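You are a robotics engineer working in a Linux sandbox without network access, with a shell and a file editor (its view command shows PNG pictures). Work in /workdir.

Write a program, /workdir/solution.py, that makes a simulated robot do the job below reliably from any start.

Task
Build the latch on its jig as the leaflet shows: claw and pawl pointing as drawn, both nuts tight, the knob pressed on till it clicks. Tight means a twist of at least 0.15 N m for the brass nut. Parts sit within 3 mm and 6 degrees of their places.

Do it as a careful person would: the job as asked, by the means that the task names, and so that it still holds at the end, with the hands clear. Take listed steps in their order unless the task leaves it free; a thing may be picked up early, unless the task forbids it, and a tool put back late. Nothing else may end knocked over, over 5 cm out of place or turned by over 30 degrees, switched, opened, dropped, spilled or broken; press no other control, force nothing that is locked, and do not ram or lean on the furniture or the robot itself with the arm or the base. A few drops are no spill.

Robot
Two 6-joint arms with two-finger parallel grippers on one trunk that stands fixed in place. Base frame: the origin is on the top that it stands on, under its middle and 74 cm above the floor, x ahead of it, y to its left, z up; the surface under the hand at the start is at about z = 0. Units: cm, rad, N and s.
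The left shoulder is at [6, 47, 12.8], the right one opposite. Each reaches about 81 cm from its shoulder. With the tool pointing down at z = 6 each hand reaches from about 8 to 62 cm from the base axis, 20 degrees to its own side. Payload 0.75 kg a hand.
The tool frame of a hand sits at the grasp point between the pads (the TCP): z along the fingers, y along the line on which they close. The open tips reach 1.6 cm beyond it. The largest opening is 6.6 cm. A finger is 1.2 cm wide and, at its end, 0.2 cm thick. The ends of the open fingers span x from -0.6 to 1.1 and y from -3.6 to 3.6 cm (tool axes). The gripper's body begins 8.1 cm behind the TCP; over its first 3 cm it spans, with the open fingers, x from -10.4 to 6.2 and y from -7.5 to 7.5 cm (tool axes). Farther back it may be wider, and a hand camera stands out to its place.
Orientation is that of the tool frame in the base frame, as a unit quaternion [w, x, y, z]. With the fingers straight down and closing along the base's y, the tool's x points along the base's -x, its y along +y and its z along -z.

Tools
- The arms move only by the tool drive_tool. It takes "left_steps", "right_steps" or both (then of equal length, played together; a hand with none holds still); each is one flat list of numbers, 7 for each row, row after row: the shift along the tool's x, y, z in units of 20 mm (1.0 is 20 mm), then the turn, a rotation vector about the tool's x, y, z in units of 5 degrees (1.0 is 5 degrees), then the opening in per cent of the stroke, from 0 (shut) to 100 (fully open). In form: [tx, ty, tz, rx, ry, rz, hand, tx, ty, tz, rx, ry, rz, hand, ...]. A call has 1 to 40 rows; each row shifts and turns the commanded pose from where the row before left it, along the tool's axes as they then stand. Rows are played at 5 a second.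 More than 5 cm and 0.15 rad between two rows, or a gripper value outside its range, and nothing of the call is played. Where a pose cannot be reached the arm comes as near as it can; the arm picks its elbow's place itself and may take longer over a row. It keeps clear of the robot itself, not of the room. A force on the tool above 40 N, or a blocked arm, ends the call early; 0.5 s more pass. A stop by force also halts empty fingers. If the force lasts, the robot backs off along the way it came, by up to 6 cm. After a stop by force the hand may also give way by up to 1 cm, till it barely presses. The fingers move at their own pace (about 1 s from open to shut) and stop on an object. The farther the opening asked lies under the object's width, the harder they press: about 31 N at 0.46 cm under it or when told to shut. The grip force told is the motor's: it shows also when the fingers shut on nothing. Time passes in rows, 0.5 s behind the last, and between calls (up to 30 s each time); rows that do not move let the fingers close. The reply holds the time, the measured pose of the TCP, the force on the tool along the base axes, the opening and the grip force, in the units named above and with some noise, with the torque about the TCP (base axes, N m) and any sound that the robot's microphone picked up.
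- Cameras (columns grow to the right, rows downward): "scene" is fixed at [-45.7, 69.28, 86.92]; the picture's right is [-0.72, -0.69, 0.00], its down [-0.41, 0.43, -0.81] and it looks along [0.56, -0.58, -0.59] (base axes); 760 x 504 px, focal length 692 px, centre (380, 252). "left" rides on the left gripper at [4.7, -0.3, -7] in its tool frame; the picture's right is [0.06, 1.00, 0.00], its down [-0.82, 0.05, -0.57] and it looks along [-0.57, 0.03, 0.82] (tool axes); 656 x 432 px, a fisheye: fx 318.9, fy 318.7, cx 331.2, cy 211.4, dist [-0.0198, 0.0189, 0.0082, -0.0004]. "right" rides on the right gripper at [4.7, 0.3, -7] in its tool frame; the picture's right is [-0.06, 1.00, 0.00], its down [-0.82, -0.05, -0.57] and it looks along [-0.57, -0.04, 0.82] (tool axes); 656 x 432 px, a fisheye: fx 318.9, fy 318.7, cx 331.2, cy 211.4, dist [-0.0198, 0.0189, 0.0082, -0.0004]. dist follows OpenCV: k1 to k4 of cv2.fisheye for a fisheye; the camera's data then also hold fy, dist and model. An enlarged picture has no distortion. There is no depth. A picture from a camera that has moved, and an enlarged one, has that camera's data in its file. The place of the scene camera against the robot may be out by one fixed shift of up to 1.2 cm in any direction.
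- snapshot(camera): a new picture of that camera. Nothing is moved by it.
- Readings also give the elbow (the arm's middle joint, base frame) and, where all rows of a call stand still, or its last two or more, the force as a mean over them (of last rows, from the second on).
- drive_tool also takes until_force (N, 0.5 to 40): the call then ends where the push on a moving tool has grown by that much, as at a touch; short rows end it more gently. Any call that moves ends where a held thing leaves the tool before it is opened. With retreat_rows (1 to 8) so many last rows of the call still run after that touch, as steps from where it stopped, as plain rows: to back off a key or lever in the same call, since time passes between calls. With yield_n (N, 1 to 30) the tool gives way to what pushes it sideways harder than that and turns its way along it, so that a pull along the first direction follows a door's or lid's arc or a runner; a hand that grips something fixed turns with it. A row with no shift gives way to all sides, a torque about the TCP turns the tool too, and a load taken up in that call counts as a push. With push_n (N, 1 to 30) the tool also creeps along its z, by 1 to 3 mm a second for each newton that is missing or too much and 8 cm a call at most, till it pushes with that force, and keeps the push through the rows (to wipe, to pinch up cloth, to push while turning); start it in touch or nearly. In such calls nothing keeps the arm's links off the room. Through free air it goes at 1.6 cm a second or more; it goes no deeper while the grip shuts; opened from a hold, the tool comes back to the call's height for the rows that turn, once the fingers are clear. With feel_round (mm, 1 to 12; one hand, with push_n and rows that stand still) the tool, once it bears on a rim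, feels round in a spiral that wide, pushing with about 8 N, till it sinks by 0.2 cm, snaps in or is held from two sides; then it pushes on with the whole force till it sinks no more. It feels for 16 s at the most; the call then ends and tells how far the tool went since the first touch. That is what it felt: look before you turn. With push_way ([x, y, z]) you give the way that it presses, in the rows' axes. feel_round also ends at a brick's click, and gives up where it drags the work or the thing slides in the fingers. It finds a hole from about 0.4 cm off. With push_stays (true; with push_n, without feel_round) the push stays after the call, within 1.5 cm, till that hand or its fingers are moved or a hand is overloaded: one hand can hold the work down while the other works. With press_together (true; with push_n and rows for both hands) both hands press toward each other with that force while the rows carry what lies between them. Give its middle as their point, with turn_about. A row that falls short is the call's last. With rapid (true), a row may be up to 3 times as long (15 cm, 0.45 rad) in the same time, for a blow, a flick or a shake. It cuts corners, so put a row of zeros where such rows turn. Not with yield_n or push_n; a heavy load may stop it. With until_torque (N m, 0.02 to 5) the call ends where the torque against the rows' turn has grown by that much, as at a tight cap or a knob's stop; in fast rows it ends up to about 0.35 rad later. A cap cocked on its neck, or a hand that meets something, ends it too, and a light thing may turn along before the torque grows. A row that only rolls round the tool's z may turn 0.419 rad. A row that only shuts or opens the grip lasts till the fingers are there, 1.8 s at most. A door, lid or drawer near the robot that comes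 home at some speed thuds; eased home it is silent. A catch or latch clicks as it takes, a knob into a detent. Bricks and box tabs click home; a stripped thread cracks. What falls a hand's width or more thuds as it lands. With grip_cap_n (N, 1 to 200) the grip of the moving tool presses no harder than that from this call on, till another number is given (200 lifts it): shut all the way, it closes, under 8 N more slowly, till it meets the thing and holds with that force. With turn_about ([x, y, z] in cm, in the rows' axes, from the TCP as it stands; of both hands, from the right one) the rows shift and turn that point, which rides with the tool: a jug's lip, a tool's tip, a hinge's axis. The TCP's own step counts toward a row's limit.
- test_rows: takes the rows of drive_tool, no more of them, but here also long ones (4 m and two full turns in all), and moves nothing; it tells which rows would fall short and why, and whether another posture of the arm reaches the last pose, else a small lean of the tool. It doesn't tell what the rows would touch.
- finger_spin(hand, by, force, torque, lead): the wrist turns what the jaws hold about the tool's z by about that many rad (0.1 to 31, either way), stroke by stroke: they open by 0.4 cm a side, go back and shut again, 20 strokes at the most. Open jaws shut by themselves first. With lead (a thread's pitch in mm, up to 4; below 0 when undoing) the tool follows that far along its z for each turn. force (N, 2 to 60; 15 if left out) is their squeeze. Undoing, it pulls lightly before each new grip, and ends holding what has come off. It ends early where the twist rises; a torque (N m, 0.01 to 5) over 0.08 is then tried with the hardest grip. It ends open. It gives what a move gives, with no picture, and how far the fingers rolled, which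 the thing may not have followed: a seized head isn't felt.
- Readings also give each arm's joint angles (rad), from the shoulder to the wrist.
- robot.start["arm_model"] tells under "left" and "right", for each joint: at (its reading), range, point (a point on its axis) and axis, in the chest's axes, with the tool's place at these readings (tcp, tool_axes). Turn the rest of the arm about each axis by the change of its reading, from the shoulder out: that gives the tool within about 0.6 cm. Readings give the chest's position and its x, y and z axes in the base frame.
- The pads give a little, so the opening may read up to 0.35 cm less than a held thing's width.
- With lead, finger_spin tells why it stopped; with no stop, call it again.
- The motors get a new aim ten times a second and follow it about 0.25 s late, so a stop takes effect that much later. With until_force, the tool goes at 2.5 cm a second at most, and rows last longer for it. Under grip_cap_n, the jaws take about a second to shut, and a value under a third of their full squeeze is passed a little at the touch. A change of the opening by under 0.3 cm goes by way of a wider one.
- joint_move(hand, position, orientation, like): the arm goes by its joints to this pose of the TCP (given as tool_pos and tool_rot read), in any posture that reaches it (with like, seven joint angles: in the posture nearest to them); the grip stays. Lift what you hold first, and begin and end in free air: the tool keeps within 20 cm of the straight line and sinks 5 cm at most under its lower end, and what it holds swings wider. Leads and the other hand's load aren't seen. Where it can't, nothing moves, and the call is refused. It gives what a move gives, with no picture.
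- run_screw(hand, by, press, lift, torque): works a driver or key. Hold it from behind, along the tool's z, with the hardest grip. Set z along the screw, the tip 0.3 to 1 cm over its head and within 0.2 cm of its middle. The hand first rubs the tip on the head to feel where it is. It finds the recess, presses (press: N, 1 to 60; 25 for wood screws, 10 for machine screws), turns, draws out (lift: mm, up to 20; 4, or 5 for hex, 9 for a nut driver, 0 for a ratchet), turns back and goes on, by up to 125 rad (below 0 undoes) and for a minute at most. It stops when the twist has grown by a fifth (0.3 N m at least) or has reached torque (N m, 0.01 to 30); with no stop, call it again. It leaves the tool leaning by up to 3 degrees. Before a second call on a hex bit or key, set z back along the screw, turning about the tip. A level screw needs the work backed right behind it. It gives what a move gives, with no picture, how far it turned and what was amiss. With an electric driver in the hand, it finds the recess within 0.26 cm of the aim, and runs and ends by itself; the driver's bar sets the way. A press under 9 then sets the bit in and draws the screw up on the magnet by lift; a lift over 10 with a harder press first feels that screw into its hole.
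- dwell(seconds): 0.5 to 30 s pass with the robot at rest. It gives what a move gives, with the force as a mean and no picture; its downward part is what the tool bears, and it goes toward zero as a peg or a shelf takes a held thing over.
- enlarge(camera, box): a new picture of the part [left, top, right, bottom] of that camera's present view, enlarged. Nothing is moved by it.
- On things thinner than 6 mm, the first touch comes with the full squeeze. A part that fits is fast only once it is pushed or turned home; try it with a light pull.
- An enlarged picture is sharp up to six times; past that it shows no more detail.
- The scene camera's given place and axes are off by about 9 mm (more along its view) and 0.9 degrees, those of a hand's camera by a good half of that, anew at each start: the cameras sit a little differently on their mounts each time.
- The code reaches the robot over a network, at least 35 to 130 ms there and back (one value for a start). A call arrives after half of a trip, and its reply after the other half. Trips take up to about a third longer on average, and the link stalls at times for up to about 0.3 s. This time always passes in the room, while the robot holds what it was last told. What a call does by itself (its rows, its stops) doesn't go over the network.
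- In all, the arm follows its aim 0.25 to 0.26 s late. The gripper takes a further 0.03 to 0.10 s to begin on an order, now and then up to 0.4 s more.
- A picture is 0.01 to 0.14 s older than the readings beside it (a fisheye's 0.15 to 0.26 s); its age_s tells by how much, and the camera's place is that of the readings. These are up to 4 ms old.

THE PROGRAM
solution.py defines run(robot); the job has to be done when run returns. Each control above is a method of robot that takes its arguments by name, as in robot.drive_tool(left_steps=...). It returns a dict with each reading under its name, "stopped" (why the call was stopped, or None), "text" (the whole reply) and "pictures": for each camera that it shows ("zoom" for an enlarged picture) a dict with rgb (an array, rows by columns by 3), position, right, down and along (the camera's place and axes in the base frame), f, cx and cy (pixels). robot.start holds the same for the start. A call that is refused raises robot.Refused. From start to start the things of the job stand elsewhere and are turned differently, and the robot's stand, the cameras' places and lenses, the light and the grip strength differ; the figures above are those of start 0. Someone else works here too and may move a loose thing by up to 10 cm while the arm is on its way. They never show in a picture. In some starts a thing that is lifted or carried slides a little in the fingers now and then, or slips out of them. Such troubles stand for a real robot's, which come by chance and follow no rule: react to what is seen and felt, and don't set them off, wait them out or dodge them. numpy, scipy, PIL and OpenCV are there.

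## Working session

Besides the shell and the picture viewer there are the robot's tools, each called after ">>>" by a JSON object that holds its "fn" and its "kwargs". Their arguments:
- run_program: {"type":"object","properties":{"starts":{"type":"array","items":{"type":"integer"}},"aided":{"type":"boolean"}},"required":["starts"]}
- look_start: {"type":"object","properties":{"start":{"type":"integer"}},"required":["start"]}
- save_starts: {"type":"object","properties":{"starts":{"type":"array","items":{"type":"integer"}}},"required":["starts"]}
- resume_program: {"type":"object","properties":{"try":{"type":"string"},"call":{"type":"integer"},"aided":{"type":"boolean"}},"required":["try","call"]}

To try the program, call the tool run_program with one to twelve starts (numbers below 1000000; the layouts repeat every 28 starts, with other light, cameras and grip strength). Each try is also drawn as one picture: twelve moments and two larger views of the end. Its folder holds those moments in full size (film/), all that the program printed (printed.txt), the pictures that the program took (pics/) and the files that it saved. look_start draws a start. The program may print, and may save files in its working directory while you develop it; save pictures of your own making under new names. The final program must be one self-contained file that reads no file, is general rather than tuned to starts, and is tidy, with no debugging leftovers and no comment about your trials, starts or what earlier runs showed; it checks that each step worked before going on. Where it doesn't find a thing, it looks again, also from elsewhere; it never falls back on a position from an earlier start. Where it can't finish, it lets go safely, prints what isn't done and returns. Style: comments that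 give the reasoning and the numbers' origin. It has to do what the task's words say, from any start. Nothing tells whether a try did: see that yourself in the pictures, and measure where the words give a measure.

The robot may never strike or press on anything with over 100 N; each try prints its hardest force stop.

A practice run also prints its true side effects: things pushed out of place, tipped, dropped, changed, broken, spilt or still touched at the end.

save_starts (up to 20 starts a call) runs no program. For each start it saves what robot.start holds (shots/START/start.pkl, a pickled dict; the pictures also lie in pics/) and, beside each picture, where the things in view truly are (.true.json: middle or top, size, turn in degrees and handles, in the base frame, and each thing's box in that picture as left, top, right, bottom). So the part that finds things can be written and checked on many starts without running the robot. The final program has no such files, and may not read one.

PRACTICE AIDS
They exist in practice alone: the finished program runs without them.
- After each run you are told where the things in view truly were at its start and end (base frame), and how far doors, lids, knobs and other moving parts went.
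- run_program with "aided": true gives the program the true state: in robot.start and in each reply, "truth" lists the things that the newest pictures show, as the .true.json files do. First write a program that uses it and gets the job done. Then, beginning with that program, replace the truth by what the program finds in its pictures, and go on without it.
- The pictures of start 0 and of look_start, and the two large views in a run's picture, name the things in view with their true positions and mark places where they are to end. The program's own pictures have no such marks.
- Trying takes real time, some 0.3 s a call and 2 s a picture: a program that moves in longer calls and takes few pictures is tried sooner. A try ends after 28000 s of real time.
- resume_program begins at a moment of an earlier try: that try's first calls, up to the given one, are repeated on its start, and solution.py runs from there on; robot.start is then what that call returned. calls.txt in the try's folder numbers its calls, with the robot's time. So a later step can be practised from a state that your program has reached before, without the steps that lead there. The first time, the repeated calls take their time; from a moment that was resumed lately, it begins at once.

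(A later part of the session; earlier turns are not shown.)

```bash
cd /workdir; for s in 3 11 12 13 15 16 17 18 19 20 21 22; do echo "=== $s"; grep -E "RECOVER|RELAY|STRAIGHTEN|END|! call" runs/024_start$s/log.txt | grep -vE "torque grew|heard: snap" | cut -c1-150 | head -22; done; tail -32 runs/024_start22/log.txt | cut -c1-170
```

```text
=== 3
  386 RELAY claw right 1.43 0.11 [141.64 -11.24   0.  ]
  732 RELAY right nut left 0.64 0.00 [155.  25.   0.]
  970 RECOVER Missing('the knob is lost from sight')
 1120 END wall 1835 cpu 236
=== 11
  257 RECOVER Missing('the bolt is lost from sight')
  378 RELAY bracket left 1.21 0.00 [124.21 150.91   0.  ]
  545   ! call 333 drive_tool None | right hand out of reach, approached as far as the arm can: row 2 (row 2: the arm would meet the robot's body; sho
  545 RECOVER Trouble('the right arm fell short')
 1206 END wall 1975 cpu 241
=== 12
  706 RELAY right nut left 0.69 0.00 [205.   0.   0.]
 1019 END wall 1692 cpu 220
=== 13
  704   ! call 370 drive_tool stopped in row 10 (right hand): the held thing left the tool; the commanded pose is now the measured one | right joints 
  704 RECOVER Missing('the strap is lost from sight')
 1609 END wall 2514 cpu 286
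=== 15
 1018 RECOVER Trouble('out of place: pawl')
 1047 RECOVER Trouble('out of place: pawl')
 1075 RECOVER Trouble('out of place: pawl')
 1104 RECOVER Trouble('out of place: pawl')
 1133 RECOVER Trouble('out of place: pawl')
 1162 RECOVER Trouble('out of place: pawl')
 1191 RECOVER Trouble('out of place: pawl')
 1220 RECOVER Trouble('out of place: pawl')
 1232 END wall 1861 cpu 212
=== 16
  554 RELAY left nut right 0.65 0.00 [130. -50.   0.]
  606 RELAY left nut right 0.65 0.00 [130. -50.   0.]
  668 RELAY left nut right 0.65 0.00 [130. -50.   0.]
  720 RECOVER Trouble('no grip suits the nut')
  913   ! call 655 drive_tool None | left hand out of reach, approached as far as the arm can: row 1 (row 1: the arm can't take that pose from this po
  913 RECOVER Trouble('the left arm fell short')
  969   ! call 692 drive_tool None | left hand out of reach, approached as far as the arm can: row 1 (row 1: the arm can't take that pose from this po
  969 RECOVER Trouble('the left arm fell short')
 1314 END wall 2175 cpu 238
=== 17
  116 RECOVER Trouble('the fingers did not close well on the bolt')
 1103 END wall 1804 cpu 226
=== 18
  265 RECOVER Trouble('the fingers did not close well on the bolt')
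  297 RECOVER Trouble('the fingers did not close well on the bolt')
  865   ! call 461 drive_tool None | right hand out of reach, approached as far as the arm can: row 1 (row 1: the arm can't take that pose from this p
  865 RECOVER Trouble('the right arm fell short')
  935 RELAY right nut right 2.42 0.11 [205.   0.   0.]
 1276 END wall 2052 cpu 238
=== 19
  263 RELAY bracket left 1.40 0.11 [150.26 171.55   0.  ]
 1075 END wall 1745 cpu 193
=== 20
  104 RELAY claw right 3.21 0.44 [166.64 113.76   0.  ]
  135   ! call 50 drive_tool stopped in row 8 (right hand): the held thing left the tool; the commanded pose is now the measured one | right joints al
  135 RECOVER Missing('the claw is lost from sight')
  468 RECOVER Trouble('the bolt needs another grip')
  788 RELAY claw right 2.62 1.00 [116.64 -86.24   0.  ]
  812 RECOVER Missing('the claw is lost from sight')
 1093 RELAY claw right 3.09 1.00 [116.64 -86.24   0.  ]
 1114 RECOVER Missing('the claw is lost from sight')
 1398 RELAY claw right 2.81 1.00 [116.64 -86.24   0.  ]
 1418 RECOVER Missing('the claw is lost from sight')
 1669 RELAY claw right 3.11 1.00 [116.64 -86.24   0.  ]
 1690 RECOVER Missing('the claw is lost from sight')
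 1901 END wall 2458 cpu 278
=== 21
 1040 RECOVER Trouble('out of place: pawl')
 1049 RECOVER Trouble('out of place: pawl')
 1058 RECOVER Trouble('out of place: pawl')
 1067 RECOVER Trouble('out of place: pawl')
 1077 RECOVER Trouble('out of place: pawl')
 1086 RECOVER Trouble('out of place: pawl')
 1094 RECOVER Trouble('out of place: pawl')
 1104 RECOVER Trouble('out of place: pawl')
 1115 END wall 1855 cpu 249
=== 22
  304 END wall 539 cpu 86
    ~~~~~~~~~~~~~^^
  File "solution.py", line 2011, in build
    self.persist(self.fit, step)
    ~~~~~~~~~~~~^^^^^^^^^^^^^^^^
  File "solution.py", line 2000, in persist
    return action(*arguments)
  File "solution.py", line 1893, in fit
    self.insert(step, plan)
    ~~~~~~~~~~~^^^^^^^^^^^^
  File "solution.py", line 1773, in insert
    self.check_load(arm, [self.jig], touched=True)
    ~~~~~~~~~~~~~~~^^^^^^^^^^^^^^^^^^^^^^^^^^^^^^^
  File "solution.py", line 1591, in check_load
    if not self.sees_load(arm, around, touched):
           ~~~~~~~~~~~~~~^^^^^^^^^^^^^^^^^^^^^^
  File "solution.py", line 1586, in sees_load
    seen = self.look(arm, thing, around, SLIDE) or self.look(arm, thing, stray=1.8 * np.array(SLIDE))
                                                   ~~~~~~~~~^^^^^^^^^^^^^^^^^^^^^^^^^^^^^^^^^^^^^^^^^
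  File "solution.py", line 1525, in look
    return self.see(arm, view, thing, least=0.6, stray=stray)
           ~~~~~~~~^^^^^^^^^^^^^^^^^^^^^^^^^^^^^^^^^^^^^^^^^^
  File "solution.py", line 1151, in see
    return self.filter.observe(arm, view, thing, self.in_front(arm), least, stray)
           ~~~~~~~~~~~~~~~~~~~^^^^^^^^^^^^^^^^^^^^^^^^^^^^^^^^^^^^^^^^^^^^^^^^^^^^
  File "solution.py", line 2059, in observe
    ok = _observe(self, arm, view, thing, others, least, stray)
  File "solution.py", line 987, in observe
    if stray and (trace.support() < 0.9 or surprise(thing.T, trace.body.T, S) > 16):
       ^^^^^
ValueError: The truth value of an array with more than one element is ambiguous. Use a.any() or a.all()

  304 END wall 539 cpu 86
```

```bash
cd /workdir; echo 22; grep -B14 -m1 Traceback runs/024_start22/log.txt | cut -c1-170; echo 15; awk '$1>=940 && $1<=1050' runs/024_start15/log.txt | grep -vE "creep|down|miss" | cut -c1-170; grep -E "INSPECT pawl" runs/024_start{15,21}/log.txt | head -20| cut -c1-120; echo 20;  awk '($1>=100 && $1<=140) || ($1>=780 && $1<=812)' runs/024_start20/log.txt | cut -c1-170
```

```text
22
  292 creep 3.50 [-0.08 -0.27 -0.45]
  292 miss [0.28 0.28]
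  294 creep 2.50 [ 0.22  0.16 -0.39]
  294 miss [0.29 0.32]
  295 down 28.60 [ 0.05 -0.55 -0.59] [ 4.  -1.1  0.9]
  296 down 26.60 [ 0.07 -0.53  1.08] [-0.5  0.7 -0.1]
  297 down 24.10 [ 0.73 -1.15  2.69] [ 2.2 -0.5  1.3]
  298 down 21.10 [ 0.45 -0.54  1.77] [ 2.1 -1.5  0.7]
  300 down 15.82 [-0.57 -0.24 -0.39] [ 3.8 -2.2  0.8]
  301 down 10.55 [-0.18 -0.86  2.89] [ 1.7 -1.2  2. ]
  302 down 5.27 [-0.26 -0.94 -1.67] [ 4.4 -3.8  3.1]
  304 down 0.00 [-0.38 -0.95  1.2 ] [ 4.2 -2.3  4. ]
  304   v35 l jig ok sup 0.80 shown 0.35 sur 1 [-0.01 -0.2   0.2 ] [ 0.   -0.01 -0.03] post 0.80 
  304   v35 l bracket NO sup 0.50 shown 0.60 sur 1 [-0.13  2.95  0.74] [-0.6  -2.33 -1.3 ]  | true [ 1.7  7.8 24.6] yaw -1 tilt 14
  304 Traceback (most recent call last):
15
  941 grip knob 16.90 18.00 [-0.06  0.52  0.46 -0.    0.    0.  ]
  944   v83 r knob ok sup 0.91 shown 0.87 sur 1 [ 0.58 -0.59  0.36] [ 0.45 -0.14  0.23] post 0.90 | true [ 0.8 -1.1  0.8] yaw -0 tilt 0
  944 load knob 16.90 [ 0.15  0.78 -0.08] [ 0.35  0.35 -0.17]
  949   v84 r jig ok sup 0.81 shown 0.19 sur 2 [1.37 0.02 0.46] [-0.02 -0.21  0.1 ] post 0.85 
  949   v84 r pawl ok sup 0.78 shown 0.18 sur 0 [-0.14 -0.18 -0.36] [-0.05 -0.02 -0.02] post 0.79 | true [-2.3 -0.2  0.3] yaw 2 tilt 0
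  949   v84 r knob ok sup 0.88 shown 0.85 sur 1 [-0.13 -0.2  -0.31] [-0.01  0.03  0.11] post 0.87 | true [-3.5 -0.6 -0.7] yaw -0 tilt 0
  949 load knob 16.90 [-0.16  0.1   0.02] [ 0.04 -0.04 -0.2 ]
  952   v85 r jig ok sup 0.88 shown 0.18 sur 2 [0.22 0.22 0.67] [ 0.07 -0.02 -0.17] post 0.88 
  952   v85 r pawl ok sup 0.70 shown 0.15 sur 1 [0.19 0.14 0.41] [-0.06 -0.08 -0.03] post 0.73 | true [-2.3 -0.2  0.3] yaw 2 tilt 0
  952 STRAYED knob 0.85 0.94
  952   v85 r knob ok sup 0.94 shown 0.81 sur 1 [-1.34 -0.28 -1.39] [-1.94  4.94 -0.26] post 0.94 | true [-2.1  0.3  1. ] yaw -0 tilt 0
  952 load knob 16.90 [-1.49 -0.41  1.06] [ 0.66 -5.26  0.37]
  962   v86 r jig ok sup 0.90 shown 0.17 sur 1 [ 0.02 -0.05  0.47] [ 0.   -0.01  0.11] post 0.87 
  962   v86 r knob ok sup 0.92 shown 0.80 sur 0 [ 0.14 -0.05 -0.35] [ 0.27 -0.53  0.44] post 0.91 | true [-1.7  0.5  1.2] yaw -0 tilt 5
  962 load knob 16.90 [0.07 0.11 0.24] [ 0.09  0.61 -0.43]
  962 heights [10.08]
  966   v87 r jig ok sup 0.91 shown 0.17 sur 1 [0.09 0.13 0.34] [ 0.03 -0.04  0.09] post 0.89 
  966   v87 r pawl NO sup 0.42 shown 0.11 sur 0 [0.01 0.03 0.01] [-0.03 -0.06 -0.06]  | true [-2.3 -0.2  0.3] yaw 2 tilt 0
  966   v87 r knob ok sup 0.90 shown 0.81 sur 2 [-0.15 -0.2   0.06] [0.1  0.08 0.26] post 0.80 | true [-1.8 -0.   2.2] yaw 0 tilt 5
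  966 load knob 16.90 [-0.16  0.08 -0.08] [ 0.17 -0.03 -0.23]
  977   v88 r jig ok sup 0.89 shown 0.18 sur 1 [0.01 0.06 0.31] [-0.03 -0.    0.09] post 0.84 
  977   v88 r knob ok sup 0.96 shown 0.86 sur 3 [0.8  0.25 1.72] [ 1.14 -2.81  0.27] post 0.96 | true [-2.6 -0.   1.3] yaw 0 tilt 3
  977 load knob 16.90 [ 0.96  0.18 -0.87] [-0.34  3.01 -0.58]
  977 heights [7.98]
  977 before release [ 0.16 -0.24  7.98  2.94 -1.43 90.67]
  979 push 2 [4.2 9.2 0.3] False
  980 push 5 [4.9 8.4 3.2] False
  982 push 8 [1.8 2.9 5.6] False
  983 push 11 [ 6.3  9.5 12.1] False
  987   v89 r jig ok sup 0.88 shown 0.25 sur 1 [-0.05  0.22  0.14] [ 0.04 -0.    0.01] post 0.87 
  987   v89 r knob ok sup 0.90 shown 1.00 sur 1 [0.44 0.45 0.78] [-0.28  0.33 -0.08] post 0.90 | true [-3.3  0.3 -0.2] yaw -0 tilt 0
  987 INSPECT knob [ 0.72 -0.27] [0.42] 0.43 0.00
  987 CHECKPOINT knob call 598 wall 1599 cpu 170 rss 218 MB
 1002   v90 l jig ok sup 0.91 shown 0.31 sur 0 [-0.15 -0.32  0.37] [-0.01 -0.   -0.  ] post 0.88 
 1002 STRAYED pawl 0.80 0.90
 1002   v90 l pawl ok sup 0.90 shown 0.39 sur 1 [ 0.35 -0.54  2.31] [ 4.1   4.59 -0.11] post 0.89 | true [-2.8  0.3 -1.9] yaw 2 tilt 0
 1018   v91 r jig ok sup 0.91 shown 0.36 sur 3 [-0.04  0.03 -0.71] [-0.06  0.   -0.23] post 0.79 
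 1018   v91 r claw ok sup 0.86 shown 0.61 sur 2 [-0.52  0.12 -0.14] [ 0.17  0.1  -1.06] post 0.85 | true [-1.9 -0.6 -1.1] yaw 1 tilt 0
 1018 INSPECT left bolt [ 0.07 -0.08] [-0.91] 0.81 -0.21
 1018 INSPECT right bolt [-0.65  0.24] [-0.65] 0.74 -0.39
 1018 INSPECT bracket [-0.06 -1.04] [0.17 0.65] 0.93 1.09
 1018 INSPECT pawl [ 0.2  -1.06] [3.07] 5.66 -0.69
 1018 INSPECT claw [-0.41 -0.36] [0.54] 0.13 -1.29
 1018 INSPECT strap [0.04 0.03] [0.41 0.28] 0.18 0.16
 1018 INSPECT left nut [ 0.01 -0.22] [0.41] 0.34 0.00
 1018 INSPECT right nut [-0.25 -0.77] [0.71] 0.59 -0.00
 1018 INSPECT knob [ 0.7  -0.27] [0.46] 0.44 -0.00
 1018 RECOVER Trouble('out of place: pawl')
 1033   v92 l jig ok sup 0.89 shown 0.35 sur 2 [-0.1  -0.26  0.21] [-0.02  0.   -0.01] post 0.89 
 1033 STRAYED pawl 0.84 0.89
 1033   v92 l pawl ok sup 0.89 shown 0.29 sur 1 [-0.03  0.09 -1.3 ] [ 2.11 -5.93 -1.02] post 0.85 | true [-2.9  0.1 -0.6] yaw 3 tilt 0
 1047   v93 r jig ok sup 0.90 shown 0.35 sur 1 [ 0.12  0.05 -0.51] [-0.02 -0.03 -0.15] post 0.83 
 1047   v93 r claw ok sup 0.85 shown 0.61 sur 0 [-0.02 -0.05 -0.28] [ 0.02 -0.05 -0.1 ] post 0.84 | true [-2.  -0.5 -1. ] yaw 1 tilt 0
 1047 INSPECT left bolt [ 0.07 -0.08] [-0.91] 0.81 -0.20
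 1047 INSPECT right bolt [-0.65  0.24] [-0.65] 0.74 -0.39
 1047 INSPECT bracket [-0.08 -1.04] [0.16 0.67] 0.94 1.09
 1047 INSPECT pawl [-0.56  0.06] [0.81] 6.86 -1.42
 1047 INSPECT claw [-0.34 -0.39] [0.51] 0.10 -1.32
 1047 INSPECT strap [0.04 0.04] [0.41 0.28] 0.18 0.16
 1047 INSPECT left nut [ 0.01 -0.22] [0.41] 0.35 -0.00
 1047 INSPECT right nut [-0.25 -0.76] [0.72] 0.59 -0.00
 1047 INSPECT knob [ 0.69 -0.26] [0.48] 0.45 -0.00
 1047 RECOVER Trouble('out of place: pawl')
runs/024_start15/log.txt:  382 INSPECT pawl [ 0.26 -0.66] [-0.98] 0.83 -0.50
runs/024_start15/log.txt: 1018 INSPECT pawl [ 0.2  -1.06] [3.07] 5.66 -0.69
runs/024_start15/log.txt: 1047 INSPECT pawl [-0.56  0.06] [0.81] 6.86 -1.42
runs/024_start15/log.txt: 1075 INSPECT pawl [-0.59  0.1 ] [0.58] 6.91 -0.94
runs/024_start15/log.txt: 1104 INSPECT pawl [-0.57  0.14] [0.45] 6.86 -0.91
runs/024_start15/log.txt: 1133 INSPECT pawl [-0.53  0.14] [0.59] 6.45 -1.10
runs/024_start15/log.txt: 1162 INSPECT pawl [-0.59  0.18] [0.58] 6.92 -1.21
runs/024_start15/log.txt: 1191 INSPECT pawl [-0.52  0.2 ] [0.58] 6.66 -1.04
runs/024_start15/log.txt: 1220 INSPECT pawl [-0.57  0.13] [0.65] 6.55 -1.29
runs/024_start21/log.txt:  479 INSPECT pawl [ 0.15 -0.34] [1.55] 1.27 -0.38
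runs/024_start21/log.txt: 1040 INSPECT pawl [-0.02 -0.11] [3.12] 2.71 1.45
runs/024_start21/log.txt: 1049 INSPECT pawl [-0.71 -0.06] [2.73] 5.78 1.37
runs/024_start21/log.txt: 1058 INSPECT pawl [-0.92 -0.03] [2.54] 6.26 0.99
runs/024_start21/log.txt: 1067 INSPECT pawl [-1.07 -0.06] [2.52] 6.59 1.03
runs/024_start21/log.txt: 1077 INSPECT pawl [-1.19  0.  ] [2.56] 6.56 0.36
runs/024_start21/log.txt: 1086 INSPECT pawl [-1.23  0.04] [2.59] 6.54 0.31
runs/024_start21/log.txt: 1094 INSPECT pawl [-1.21  0.09] [2.68] 6.54 0.41
runs/024_start21/log.txt: 1104 INSPECT pawl [-1.24  0.09] [2.83] 6.59 0.05
20
  104   v13 r jig ok sup 0.83 shown 1.00 sur 1 [-0.33 -0.45  1.52] [-0.1   0.13  0.02] post 0.80 
  104   v13 r bolt ok sup 0.83 shown 1.00 sur 0 [0.02 0.02 0.34] [ 0.01 -0.01  0.22] post 0.82 | true [ 0.5 -3.4 -0.5] yaw -13 tilt 0
  104 CHECKPOINT bearings call 35 wall 178 cpu 31 rss 206 MB
  104 RELAY claw right 3.21 0.44 [166.64 113.76   0.  ]
  116   v14 r claw ok sup 0.91 shown 0.96 sur 0 [-0.59  0.01 -0.36] [-0.03 -0.02 -0.47] post 0.92 | true [ 1.5 -2.6 -0.2] yaw 0 tilt 0
  116 refound 0.62
  120 creep 28 [-1.04  1.62  0.29]
  121 creep 20 [ 0.37  0.7  -0.46]
  121   v15 r claw ok sup 0.92 shown 0.81 sur 0 [ 0.1   0.05 -0.  ] [-0.   -0.07  0.04] post 0.92 | true [ 1.5 -2.6 -0.2] yaw 0 tilt 0
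  123 creep 13 [-0.1   0.01  0.46]
  124 creep 8 [ 0.27 -0.42 -0.09]
  125 creep 4 [-0.92  0.1  -0.43]
  128 grip claw 25.40 23.70 [ 0.53  1.3  -0.18 -0.   -0.    0.  ]
  131   v16 r claw ok sup 0.90 shown 0.74 sur 1 [ 0.1  -0.44 -0.3 ] [-0.03 -0.13 -1.03] post 0.90 | true [ 1.5 -3.2 -0. ] yaw -1 tilt 0
  131 load claw 25.30 [-0.36 -0.24  0.01] [-0.42 -0.11  0.93]
  135   ! call 50 drive_tool stopped in row 8 (right hand): the held thing left the tool; the commanded pose is now the measured one | right joints allow a turn about the
  135 RECOVER Missing('the claw is lost from sight')
  780 down 4.55 [ 0.83 -0.22  1.44] [-1.9  0.   2.9]
  782 down 0.00 [0.13 0.12 0.63] [ 0.4 -0.1  1.9]
  782   v72 r jig ok sup 0.84 shown 0.20 sur 0 [-0.03 -0.15 -0.08] [-0.04 -0.01 -0.05] post 0.86 
  782   v72 r pawl ok sup 0.81 shown 0.58 sur 1 [0.27 0.11 0.21] [-0.49  1.14  0.35] post 0.81 | true [ 1.  -2.7  0.7] yaw 0 tilt 1
  782 load pawl 20.60 [ 0.32  0.07 -0.06] [ 0.37 -1.22 -0.19]
  782 heights [1.06]
  782 before release [ 0.1   0.11  1.06 -1.1  -0.52  0.54]
  788   v73 r jig ok sup 0.88 shown 0.33 sur 1 [-0.21  0.08  0.14] [-0.01  0.03  0.03] post 0.82 
  788   v73 r pawl ok sup 0.78 shown 0.80 sur 1 [-0.63  0.43 -0.9 ] [ 0.06  0.25 -0.03] post 0.75 | true [ 1.2 -3.8  0.4] yaw 1 tilt 0
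  788 INSPECT pawl [-0.28 -0.74] [-0.69] 0.26 -0.04
  788 CHECKPOINT pawl call 394 wall 1151 cpu 161 rss 206 MB
  788 RELAY claw right 2.62 1.00 [116.64 -86.24   0.  ]
  812   v74 r claw NO sup 0.40 shown 1.00 sur 1 [ 6.07 -0.43 -0.13] [-0.02 -0.02 -0.01]  | true [ 3.7 -3.9 -0.2] yaw -148 tilt 180
  812 RECOVER Missing('the claw is lost from sight')
```

```bash
cd /workdir; for s in 11 16 18; do grep -h -B5 "out of reach" runs/024_start$s/log.txt | cut -c1-420; done; echo 17;  awk '($1>=100 && $1<=116)' runs/024_start17/log.txt | cut -c1-170; echo 18; awk '($1>=250 && $1<=297)' runs/024_start18/log.txt | cut -c1-170; echo 16; awk '($1>=550 && $1<=760)' runs/024_start16/log.txt | grep -vE "creep|load" | cut -c1-170
```

```text
  535   v56 r pawl ok sup 0.83 shown 0.88 sur 1 [ 1.3  -0.24 -0.21] [-0.06  0.02 -0.97] post 0.82 | true [ 3.1  0.2 -0.1] yaw 0 tilt 0
  535 refound 1.49
  540 creep 28 [ 0.57 -0.62  0.63]
  542 creep 20 [0.51 0.14 0.31]
  542   v57 r pawl ok sup 0.79 shown 0.85 sur 0 [-0.02  0.04  0.05] [-0.02 -0.04  0.09] post 0.80 | true [ 3.2  0.2 -0.1] yaw 0 tilt 0
  545   ! call 333 drive_tool None | right hand out of reach, approached as far as the arm can: row 2 (row 2: the arm would meet the robot's body; short by 0.3 cm and 0.0 rad) / right joints allow a turn about the tool's z of: [1.745, -1.745]
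  904 tighten [-0.01  0.07  0.15] [ 1.3 -1.2  4.1] 1.62 19.20
  906 tighten [0.04 0.09 0.28] [ 0.7 -1.3  3.4] 1.58 19.20
  908 tighten [0.04 0.04 0.38] [0.6 0.1 3.5] 1.54 19.20
  909 tighten [0.05 0.12 0.45] [ 0.6 -1.6  4. ] 1.49 19.30
  910 tighten [0.1  0.15 0.43] [ 2.5 -4.4  5.9] 1.45 19.30
  913   ! call 655 drive_tool None | left hand out of reach, approached as far as the arm can: row 1 (row 1: the arm can't take that pose from this posture; short by 0.0 cm and 0.052 rad) / left joints allow a turn about the tool's z of: [4.363, -1.571]
--
  961 tighten [0.05 0.19 0.19] [ 1.3 -1.9  5. ] -2.37 19.00
  963 tighten [-0.25 -0.1   0.3 ] [-2.8  4.3  0.9] -2.41 19.00
  964 tighten [0.08 0.12 0.4 ] [ 1.5 -1.8  5.7] -2.44 19.10
  966 tighten [0.07 0.11 0.47] [ 2.  -1.5  4. ] -2.50 19.20
  967 tighten [0.1  0.17 0.39] [ 0.3 -2.7  4.5] -2.55 19.50
  969   ! call 692 drive_tool None | left hand out of reach, approached as far as the arm can: row 1 (row 1: the arm can't take that pose from this posture; short by 0.0 cm and 0.052 rad) / left joints allow a turn about the tool's z of: [0.349, -5.585]
  858 tighten [ 0.17 -0.1   0.1 ] [-2.6 -4.8  2.2] 1.67 19.10
  859 tighten [ 0.23 -0.09  0.24] [-1.  -4.3  2.6] 1.70 19.10
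  860 tighten [ 0.21 -0.11  0.37] [-1.8 -6.4  1.8] 1.74 19.20
  862 tighten [ 0.17 -0.11  0.43] [-3.  -5.8  1.1] 1.78 19.00
  863 tighten [-0.2   0.14  0.42] [ 4.   6.3 10.2] 1.83 19.10
  865   ! call 461 drive_tool None | right hand out of reach, approached as far as the arm can: row 1 (row 1: the arm can't take that pose from this posture; short by 0.0 cm and 0.052 rad) / right joints allow a turn about the tool's z of: [1.222, -4.887]
17
  105   v13 r bolt ok sup 0.97 shown 1.00 sur 1 [-0.05 -1.06 -0.66] [-0.11 -0.23  0.25] post 0.96 | true [ 3.9  0.8 -0.5] yaw -0 tilt 0
  105 refound 0.57
  108 creep 28 [-0.17 -0.03  0.07]
  109 creep 20 [-0.65  1.17 -0.35]
  109   v14 r bolt ok sup 0.95 shown 1.00 sur 2 [0.34 0.17 0.22] [-0.03 -0.15 -0.39] post 0.95 | true [ 3.6  0.6 -0.5] yaw -0 tilt 0
  110 creep 13 [0.2  0.47 0.54]
  111 creep 8 [-0.61  0.22  0.56]
  112 creep 4 [-0.93  0.26  0.33]
  115 grip bolt 18.00 10.80 [-0.06 -0.86  1.98  0.01  0.   -0.  ]
  116 RECOVER Trouble('the fingers did not close well on the bolt')
18
  252   v28 l bolt ok sup 0.95 shown 1.00 sur 2 [-0.45  1.65  0.82] [ 0.03 -0.27 -1.98] post 0.94 | true [ 0.5  0.6 -0.5] yaw -0 tilt 0
  252 refound 1.50
  255 creep 28 [0.84 0.88 2.24]
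  257 creep 20 [0.78 0.72 0.87]
  257   v29 l bolt ok sup 0.92 shown 1.00 sur 1 [-0.01  0.21  0.06] [ 0.12 -0.15 -0.28] post 0.92 | true [ 0.6  0.5 -0.5] yaw -0 tilt 0
  259 creep 13 [-1.05  2.29 -1.33]
  260 creep 8 [-0.47  0.61 -1.21]
  261 creep 4 [-1.48  1.28 -2.18]
  264 grip bolt 17.60 10.80 [-0.4  -1.33  1.01  0.01 -0.    0.  ]
  265 RECOVER Trouble('the fingers did not close well on the bolt')
  269 PLAN right bolt left 1.64 0.44 0.07
  283 STRAYED bolt 0.85 0.91
  283   v30 l bolt ok sup 0.91 shown 1.00 sur 4 [3.57 1.6  1.12] [ 0.04  0.01 14.85] post 0.91 | true [-0.8  0.6 -0.6] yaw -0 tilt 0
  283 refound 5.47
  287 creep 28 [ 0.95 -0.45  1.55]
  289 creep 20 [ 0.19 -0.65  0.88]
  289   v31 l bolt ok sup 0.94 shown 1.00 sur 0 [-0.19 -0.04 -0.09] [-0.05 -0.08 -0.13] post 0.93 | true [-0.6  0.6 -0.6] yaw -0 tilt 0
  290 creep 13 [-0.35 -1.83  1.78]
  292 creep 8 [-0.57 -0.85  0.57]
  293 creep 4 [-1.21 -0.23 -0.71]
  296 grip bolt 17.70 10.80 [-0.17 -0.31  1.39  0.   -0.    0.  ]
  297 RECOVER Trouble('the fingers did not close well on the bolt')
16
  554   v61 r jig ok sup 0.93 shown 0.26 sur 1 [-0.2   0.07  0.14] [0.06 0.12 0.03] post 0.96 
  554   v61 r strap ok sup 0.91 shown 0.86 sur 0 [-0.43 -0.07  0.24] [ 0.35  0.25 -0.09] post 0.90 | true [-3.2  3.1 -0.9] yaw -0 tilt 0
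  554 INSPECT strap [ 0.02 -0.57] [ 0.44 -0.01] 0.43 0.38
  554 CHECKPOINT strap call 295 wall 906 cpu 130 rss 228 MB
  554 RELAY left nut right 0.65 0.00 [130. -50.   0.]
  577   v62 r nut ok sup 0.94 shown 1.00 sur 3 [-0.67  1.15  1.91] [ 0.1  -0.05 -0.01] post 0.95 | true [-2.   3.6  0. ] yaw 0 tilt 0
  577 refound 1.26
  581   v63 r nut ok sup 0.93 shown 1.00 sur 1 [-0.06 -0.35  1.  ] [ 0.06  0.   -0.01] post 0.95 | true [-2.1  3.8 -0.1] yaw 0 tilt 0
  588 grip nut 19.10 20.50 [ 1.06 -0.68  1.01  0.    0.    0.  ]
  590   v64 r nut ok sup 0.96 shown 0.88 sur 1 [ 0.33 -0.69  0.63] [-0.12 -0.12  0.03] post 0.96 | true [-2.4  5.  -0.5] yaw 0 tilt 1
  596   v65 r nut ok sup 0.96 shown 0.89 sur 1 [-0.2 -0.1  0.1] [ 0.03  0.04 -0.21] post 0.95 | true [-3.   2.7  0.2] yaw -0 tilt 0
  606   v66 r nut ok sup 0.94 shown 1.00 sur 0 [-0.34 -1.24  0.63] [ 0.01 -0.02 -0.  ] post 0.94 | true [-2.8  3.2  0. ] yaw 0 tilt 0
  606 RELAY left nut right 0.65 0.00 [130. -50.   0.]
  643   v67 r nut ok sup 0.92 shown 1.00 sur 0 [-0.27 -0.14  0.62] [-0.02  0.    0.  ] post 0.93 | true [-2.7  3.3  0. ] yaw -0 tilt 0
  643 refound 0.15
  646   v68 r nut ok sup 0.95 shown 1.00 sur 0 [-0.08  0.04  0.06] [-0.08 -0.01  0.01] post 0.95 | true [-2.7  3.3  0. ] yaw 0 tilt 0
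  653 grip nut 18.90 20.50 [-0.05 -0.87  0.9   0.   -0.    0.  ]
  656   v69 r nut ok sup 0.97 shown 0.86 sur 1 [ 0.14 -0.64  0.25] [-0.14 -0.18  0.02] post 0.96 | true [-2.1  3.  -0.1] yaw -0 tilt 0
  658   v70 r nut ok sup 0.97 shown 0.87 sur 1 [ 0.24 -0.16 -0.19] [0.04 0.07 0.01] post 0.96 | true [-2.7  3.2  0.4] yaw -0 tilt 0
  668   v71 r nut ok sup 0.94 shown 1.00 sur 0 [-0.21 -0.58  0.37] [-0.02 -0.02  0.  ] post 0.93 | true [-2.9  3.5  0. ] yaw 0 tilt 0
  668 RELAY left nut right 0.65 0.00 [130. -50.   0.]
  694   v72 r nut ok sup 0.93 shown 1.00 sur 0 [-0.22 -0.08  0.41] [-0.04 -0.02 -0.  ] post 0.93 | true [-2.8  3.6  0. ] yaw -0 tilt 0
  694 refound 0.11
  698   v73 r nut ok sup 0.94 shown 1.00 sur 1 [0.06 0.19 0.15] [-0.05 -0.02  0.  ] post 0.95 | true [-2.9  3.4  0. ] yaw 0 tilt 0
  705 grip nut 19.10 20.50 [-0.23  0.14  1.12  0.   -0.   -0.  ]
  708   v74 r nut ok sup 0.97 shown 0.87 sur 0 [ 0.24  0.45 -0.25] [-0.21 -0.29 -0.01] post 0.97 | true [-2.   2.8  0.1] yaw -0 tilt 0
  710   v75 r nut ok sup 0.96 shown 0.87 sur 1 [-0.02 -0.06 -0.33] [0.07 0.   0.01] post 0.95 | true [-2.1  3.2 -0.1] yaw -0 tilt 0
  720   v76 r nut ok sup 0.94 shown 1.00 sur 0 [0.09 0.32 0.43] [ 0.01 -0.04  0.01] post 0.95 | true [-3.2  2.7  0. ] yaw -0 tilt 0
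  720 RECOVER Trouble('no grip suits the nut')
  724 PLAN left nut left 0.49 0.00 0.09
  742   v77 l nut ok sup 0.87 shown 1.00 sur 5 [-1.89 -0.85  2.96] [-0.15  0.07  0.01] post 0.76 | true [-1.9  3.4 -0. ] yaw -0 tilt 0
  742 refound 1.31
  746   v78 l nut ok sup 0.92 shown 1.00 sur 2 [-0.48  0.55  1.8 ] [-0.02  0.06 -0.01] post 0.90 | true [-1.8  3.1 -0.2] yaw 0 tilt 0
  753 grip nut 19.20 20.50 [ 0.66  0.55  0.38 -0.   -0.   -0.  ]
  756   v79 l nut ok sup 0.95 shown 0.89 sur 2 [-0.44  0.75  1.5 ] [-0.08 -0.25 -0.27] post 0.93 | true [-1.5  3.  -0.7] yaw -0 tilt 1
```

```bash
cd /workdir; ls; wc -l src/*.py dev/*.py; cat mk.sh
```

```text
__pycache__
dev
mk.sh
old
pics
runs
shots
solution.py
src
start0
view
   206 src/a_geom.py
   101 src/b_shapes.py
   276 src/c_view.py
   295 src/d_arm.py
   137 src/e_filter.py
   142 src/f_room.py
   217 src/g_find.py
   129 src/h_plan.py
   121 src/i_hands.py
   409 src/j_job.py
    10 dev/a1.py
    18 dev/an1.py
    21 dev/an2.py
    33 dev/an3.py
    17 dev/an4.py
    19 dev/an5.py
    12 dev/an6.py
     9 dev/an7.py
    49 dev/ba.py
    10 dev/ba1.py
    11 dev/ba2.py
    27 dev/ba3.py
    13 dev/ba4.py
    58 dev/ba5.py
    54 dev/base0.py
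    27 dev/exp10.py
    19 dev/exp11.py
    66 dev/exp2.py
    41 dev/exp3.py
    29 dev/exp4.py
    10 dev/exp5.py
    12 dev/exp6.py
    21 dev/exp7.py
    26 dev/exp8.py
    47 dev/exp9.py
     7 dev/f1.py
    12 dev/f2.py
    59 dev/f3.py
     8 dev/full.py
    16 dev/lf.py
    88 dev/log.py
    20 dev/m1.py
    12 dev/mv.py
    14 dev/q1.py
    18 dev/q2.py
    13 dev/r1.py
    16 dev/rect.py
    15 dev/sv.py
    11 dev/t1.py
    24 dev/t2.py
    31 dev/t3.py
    35 dev/t4.py
    17 dev/t5.py
     7 dev/t6.py
    28 dev/t7.py
    19 dev/t8.py
     9 dev/u.py
    20 dev/vis.py
  3191 total
#!/bin/bash
# usage: mk.sh [extra files]; builds solution.py
cd /workdir; cat src/[a-z]_*.py "$@" > solution.py; python3 -m py_compile solution.py && wc -l solution.py
```

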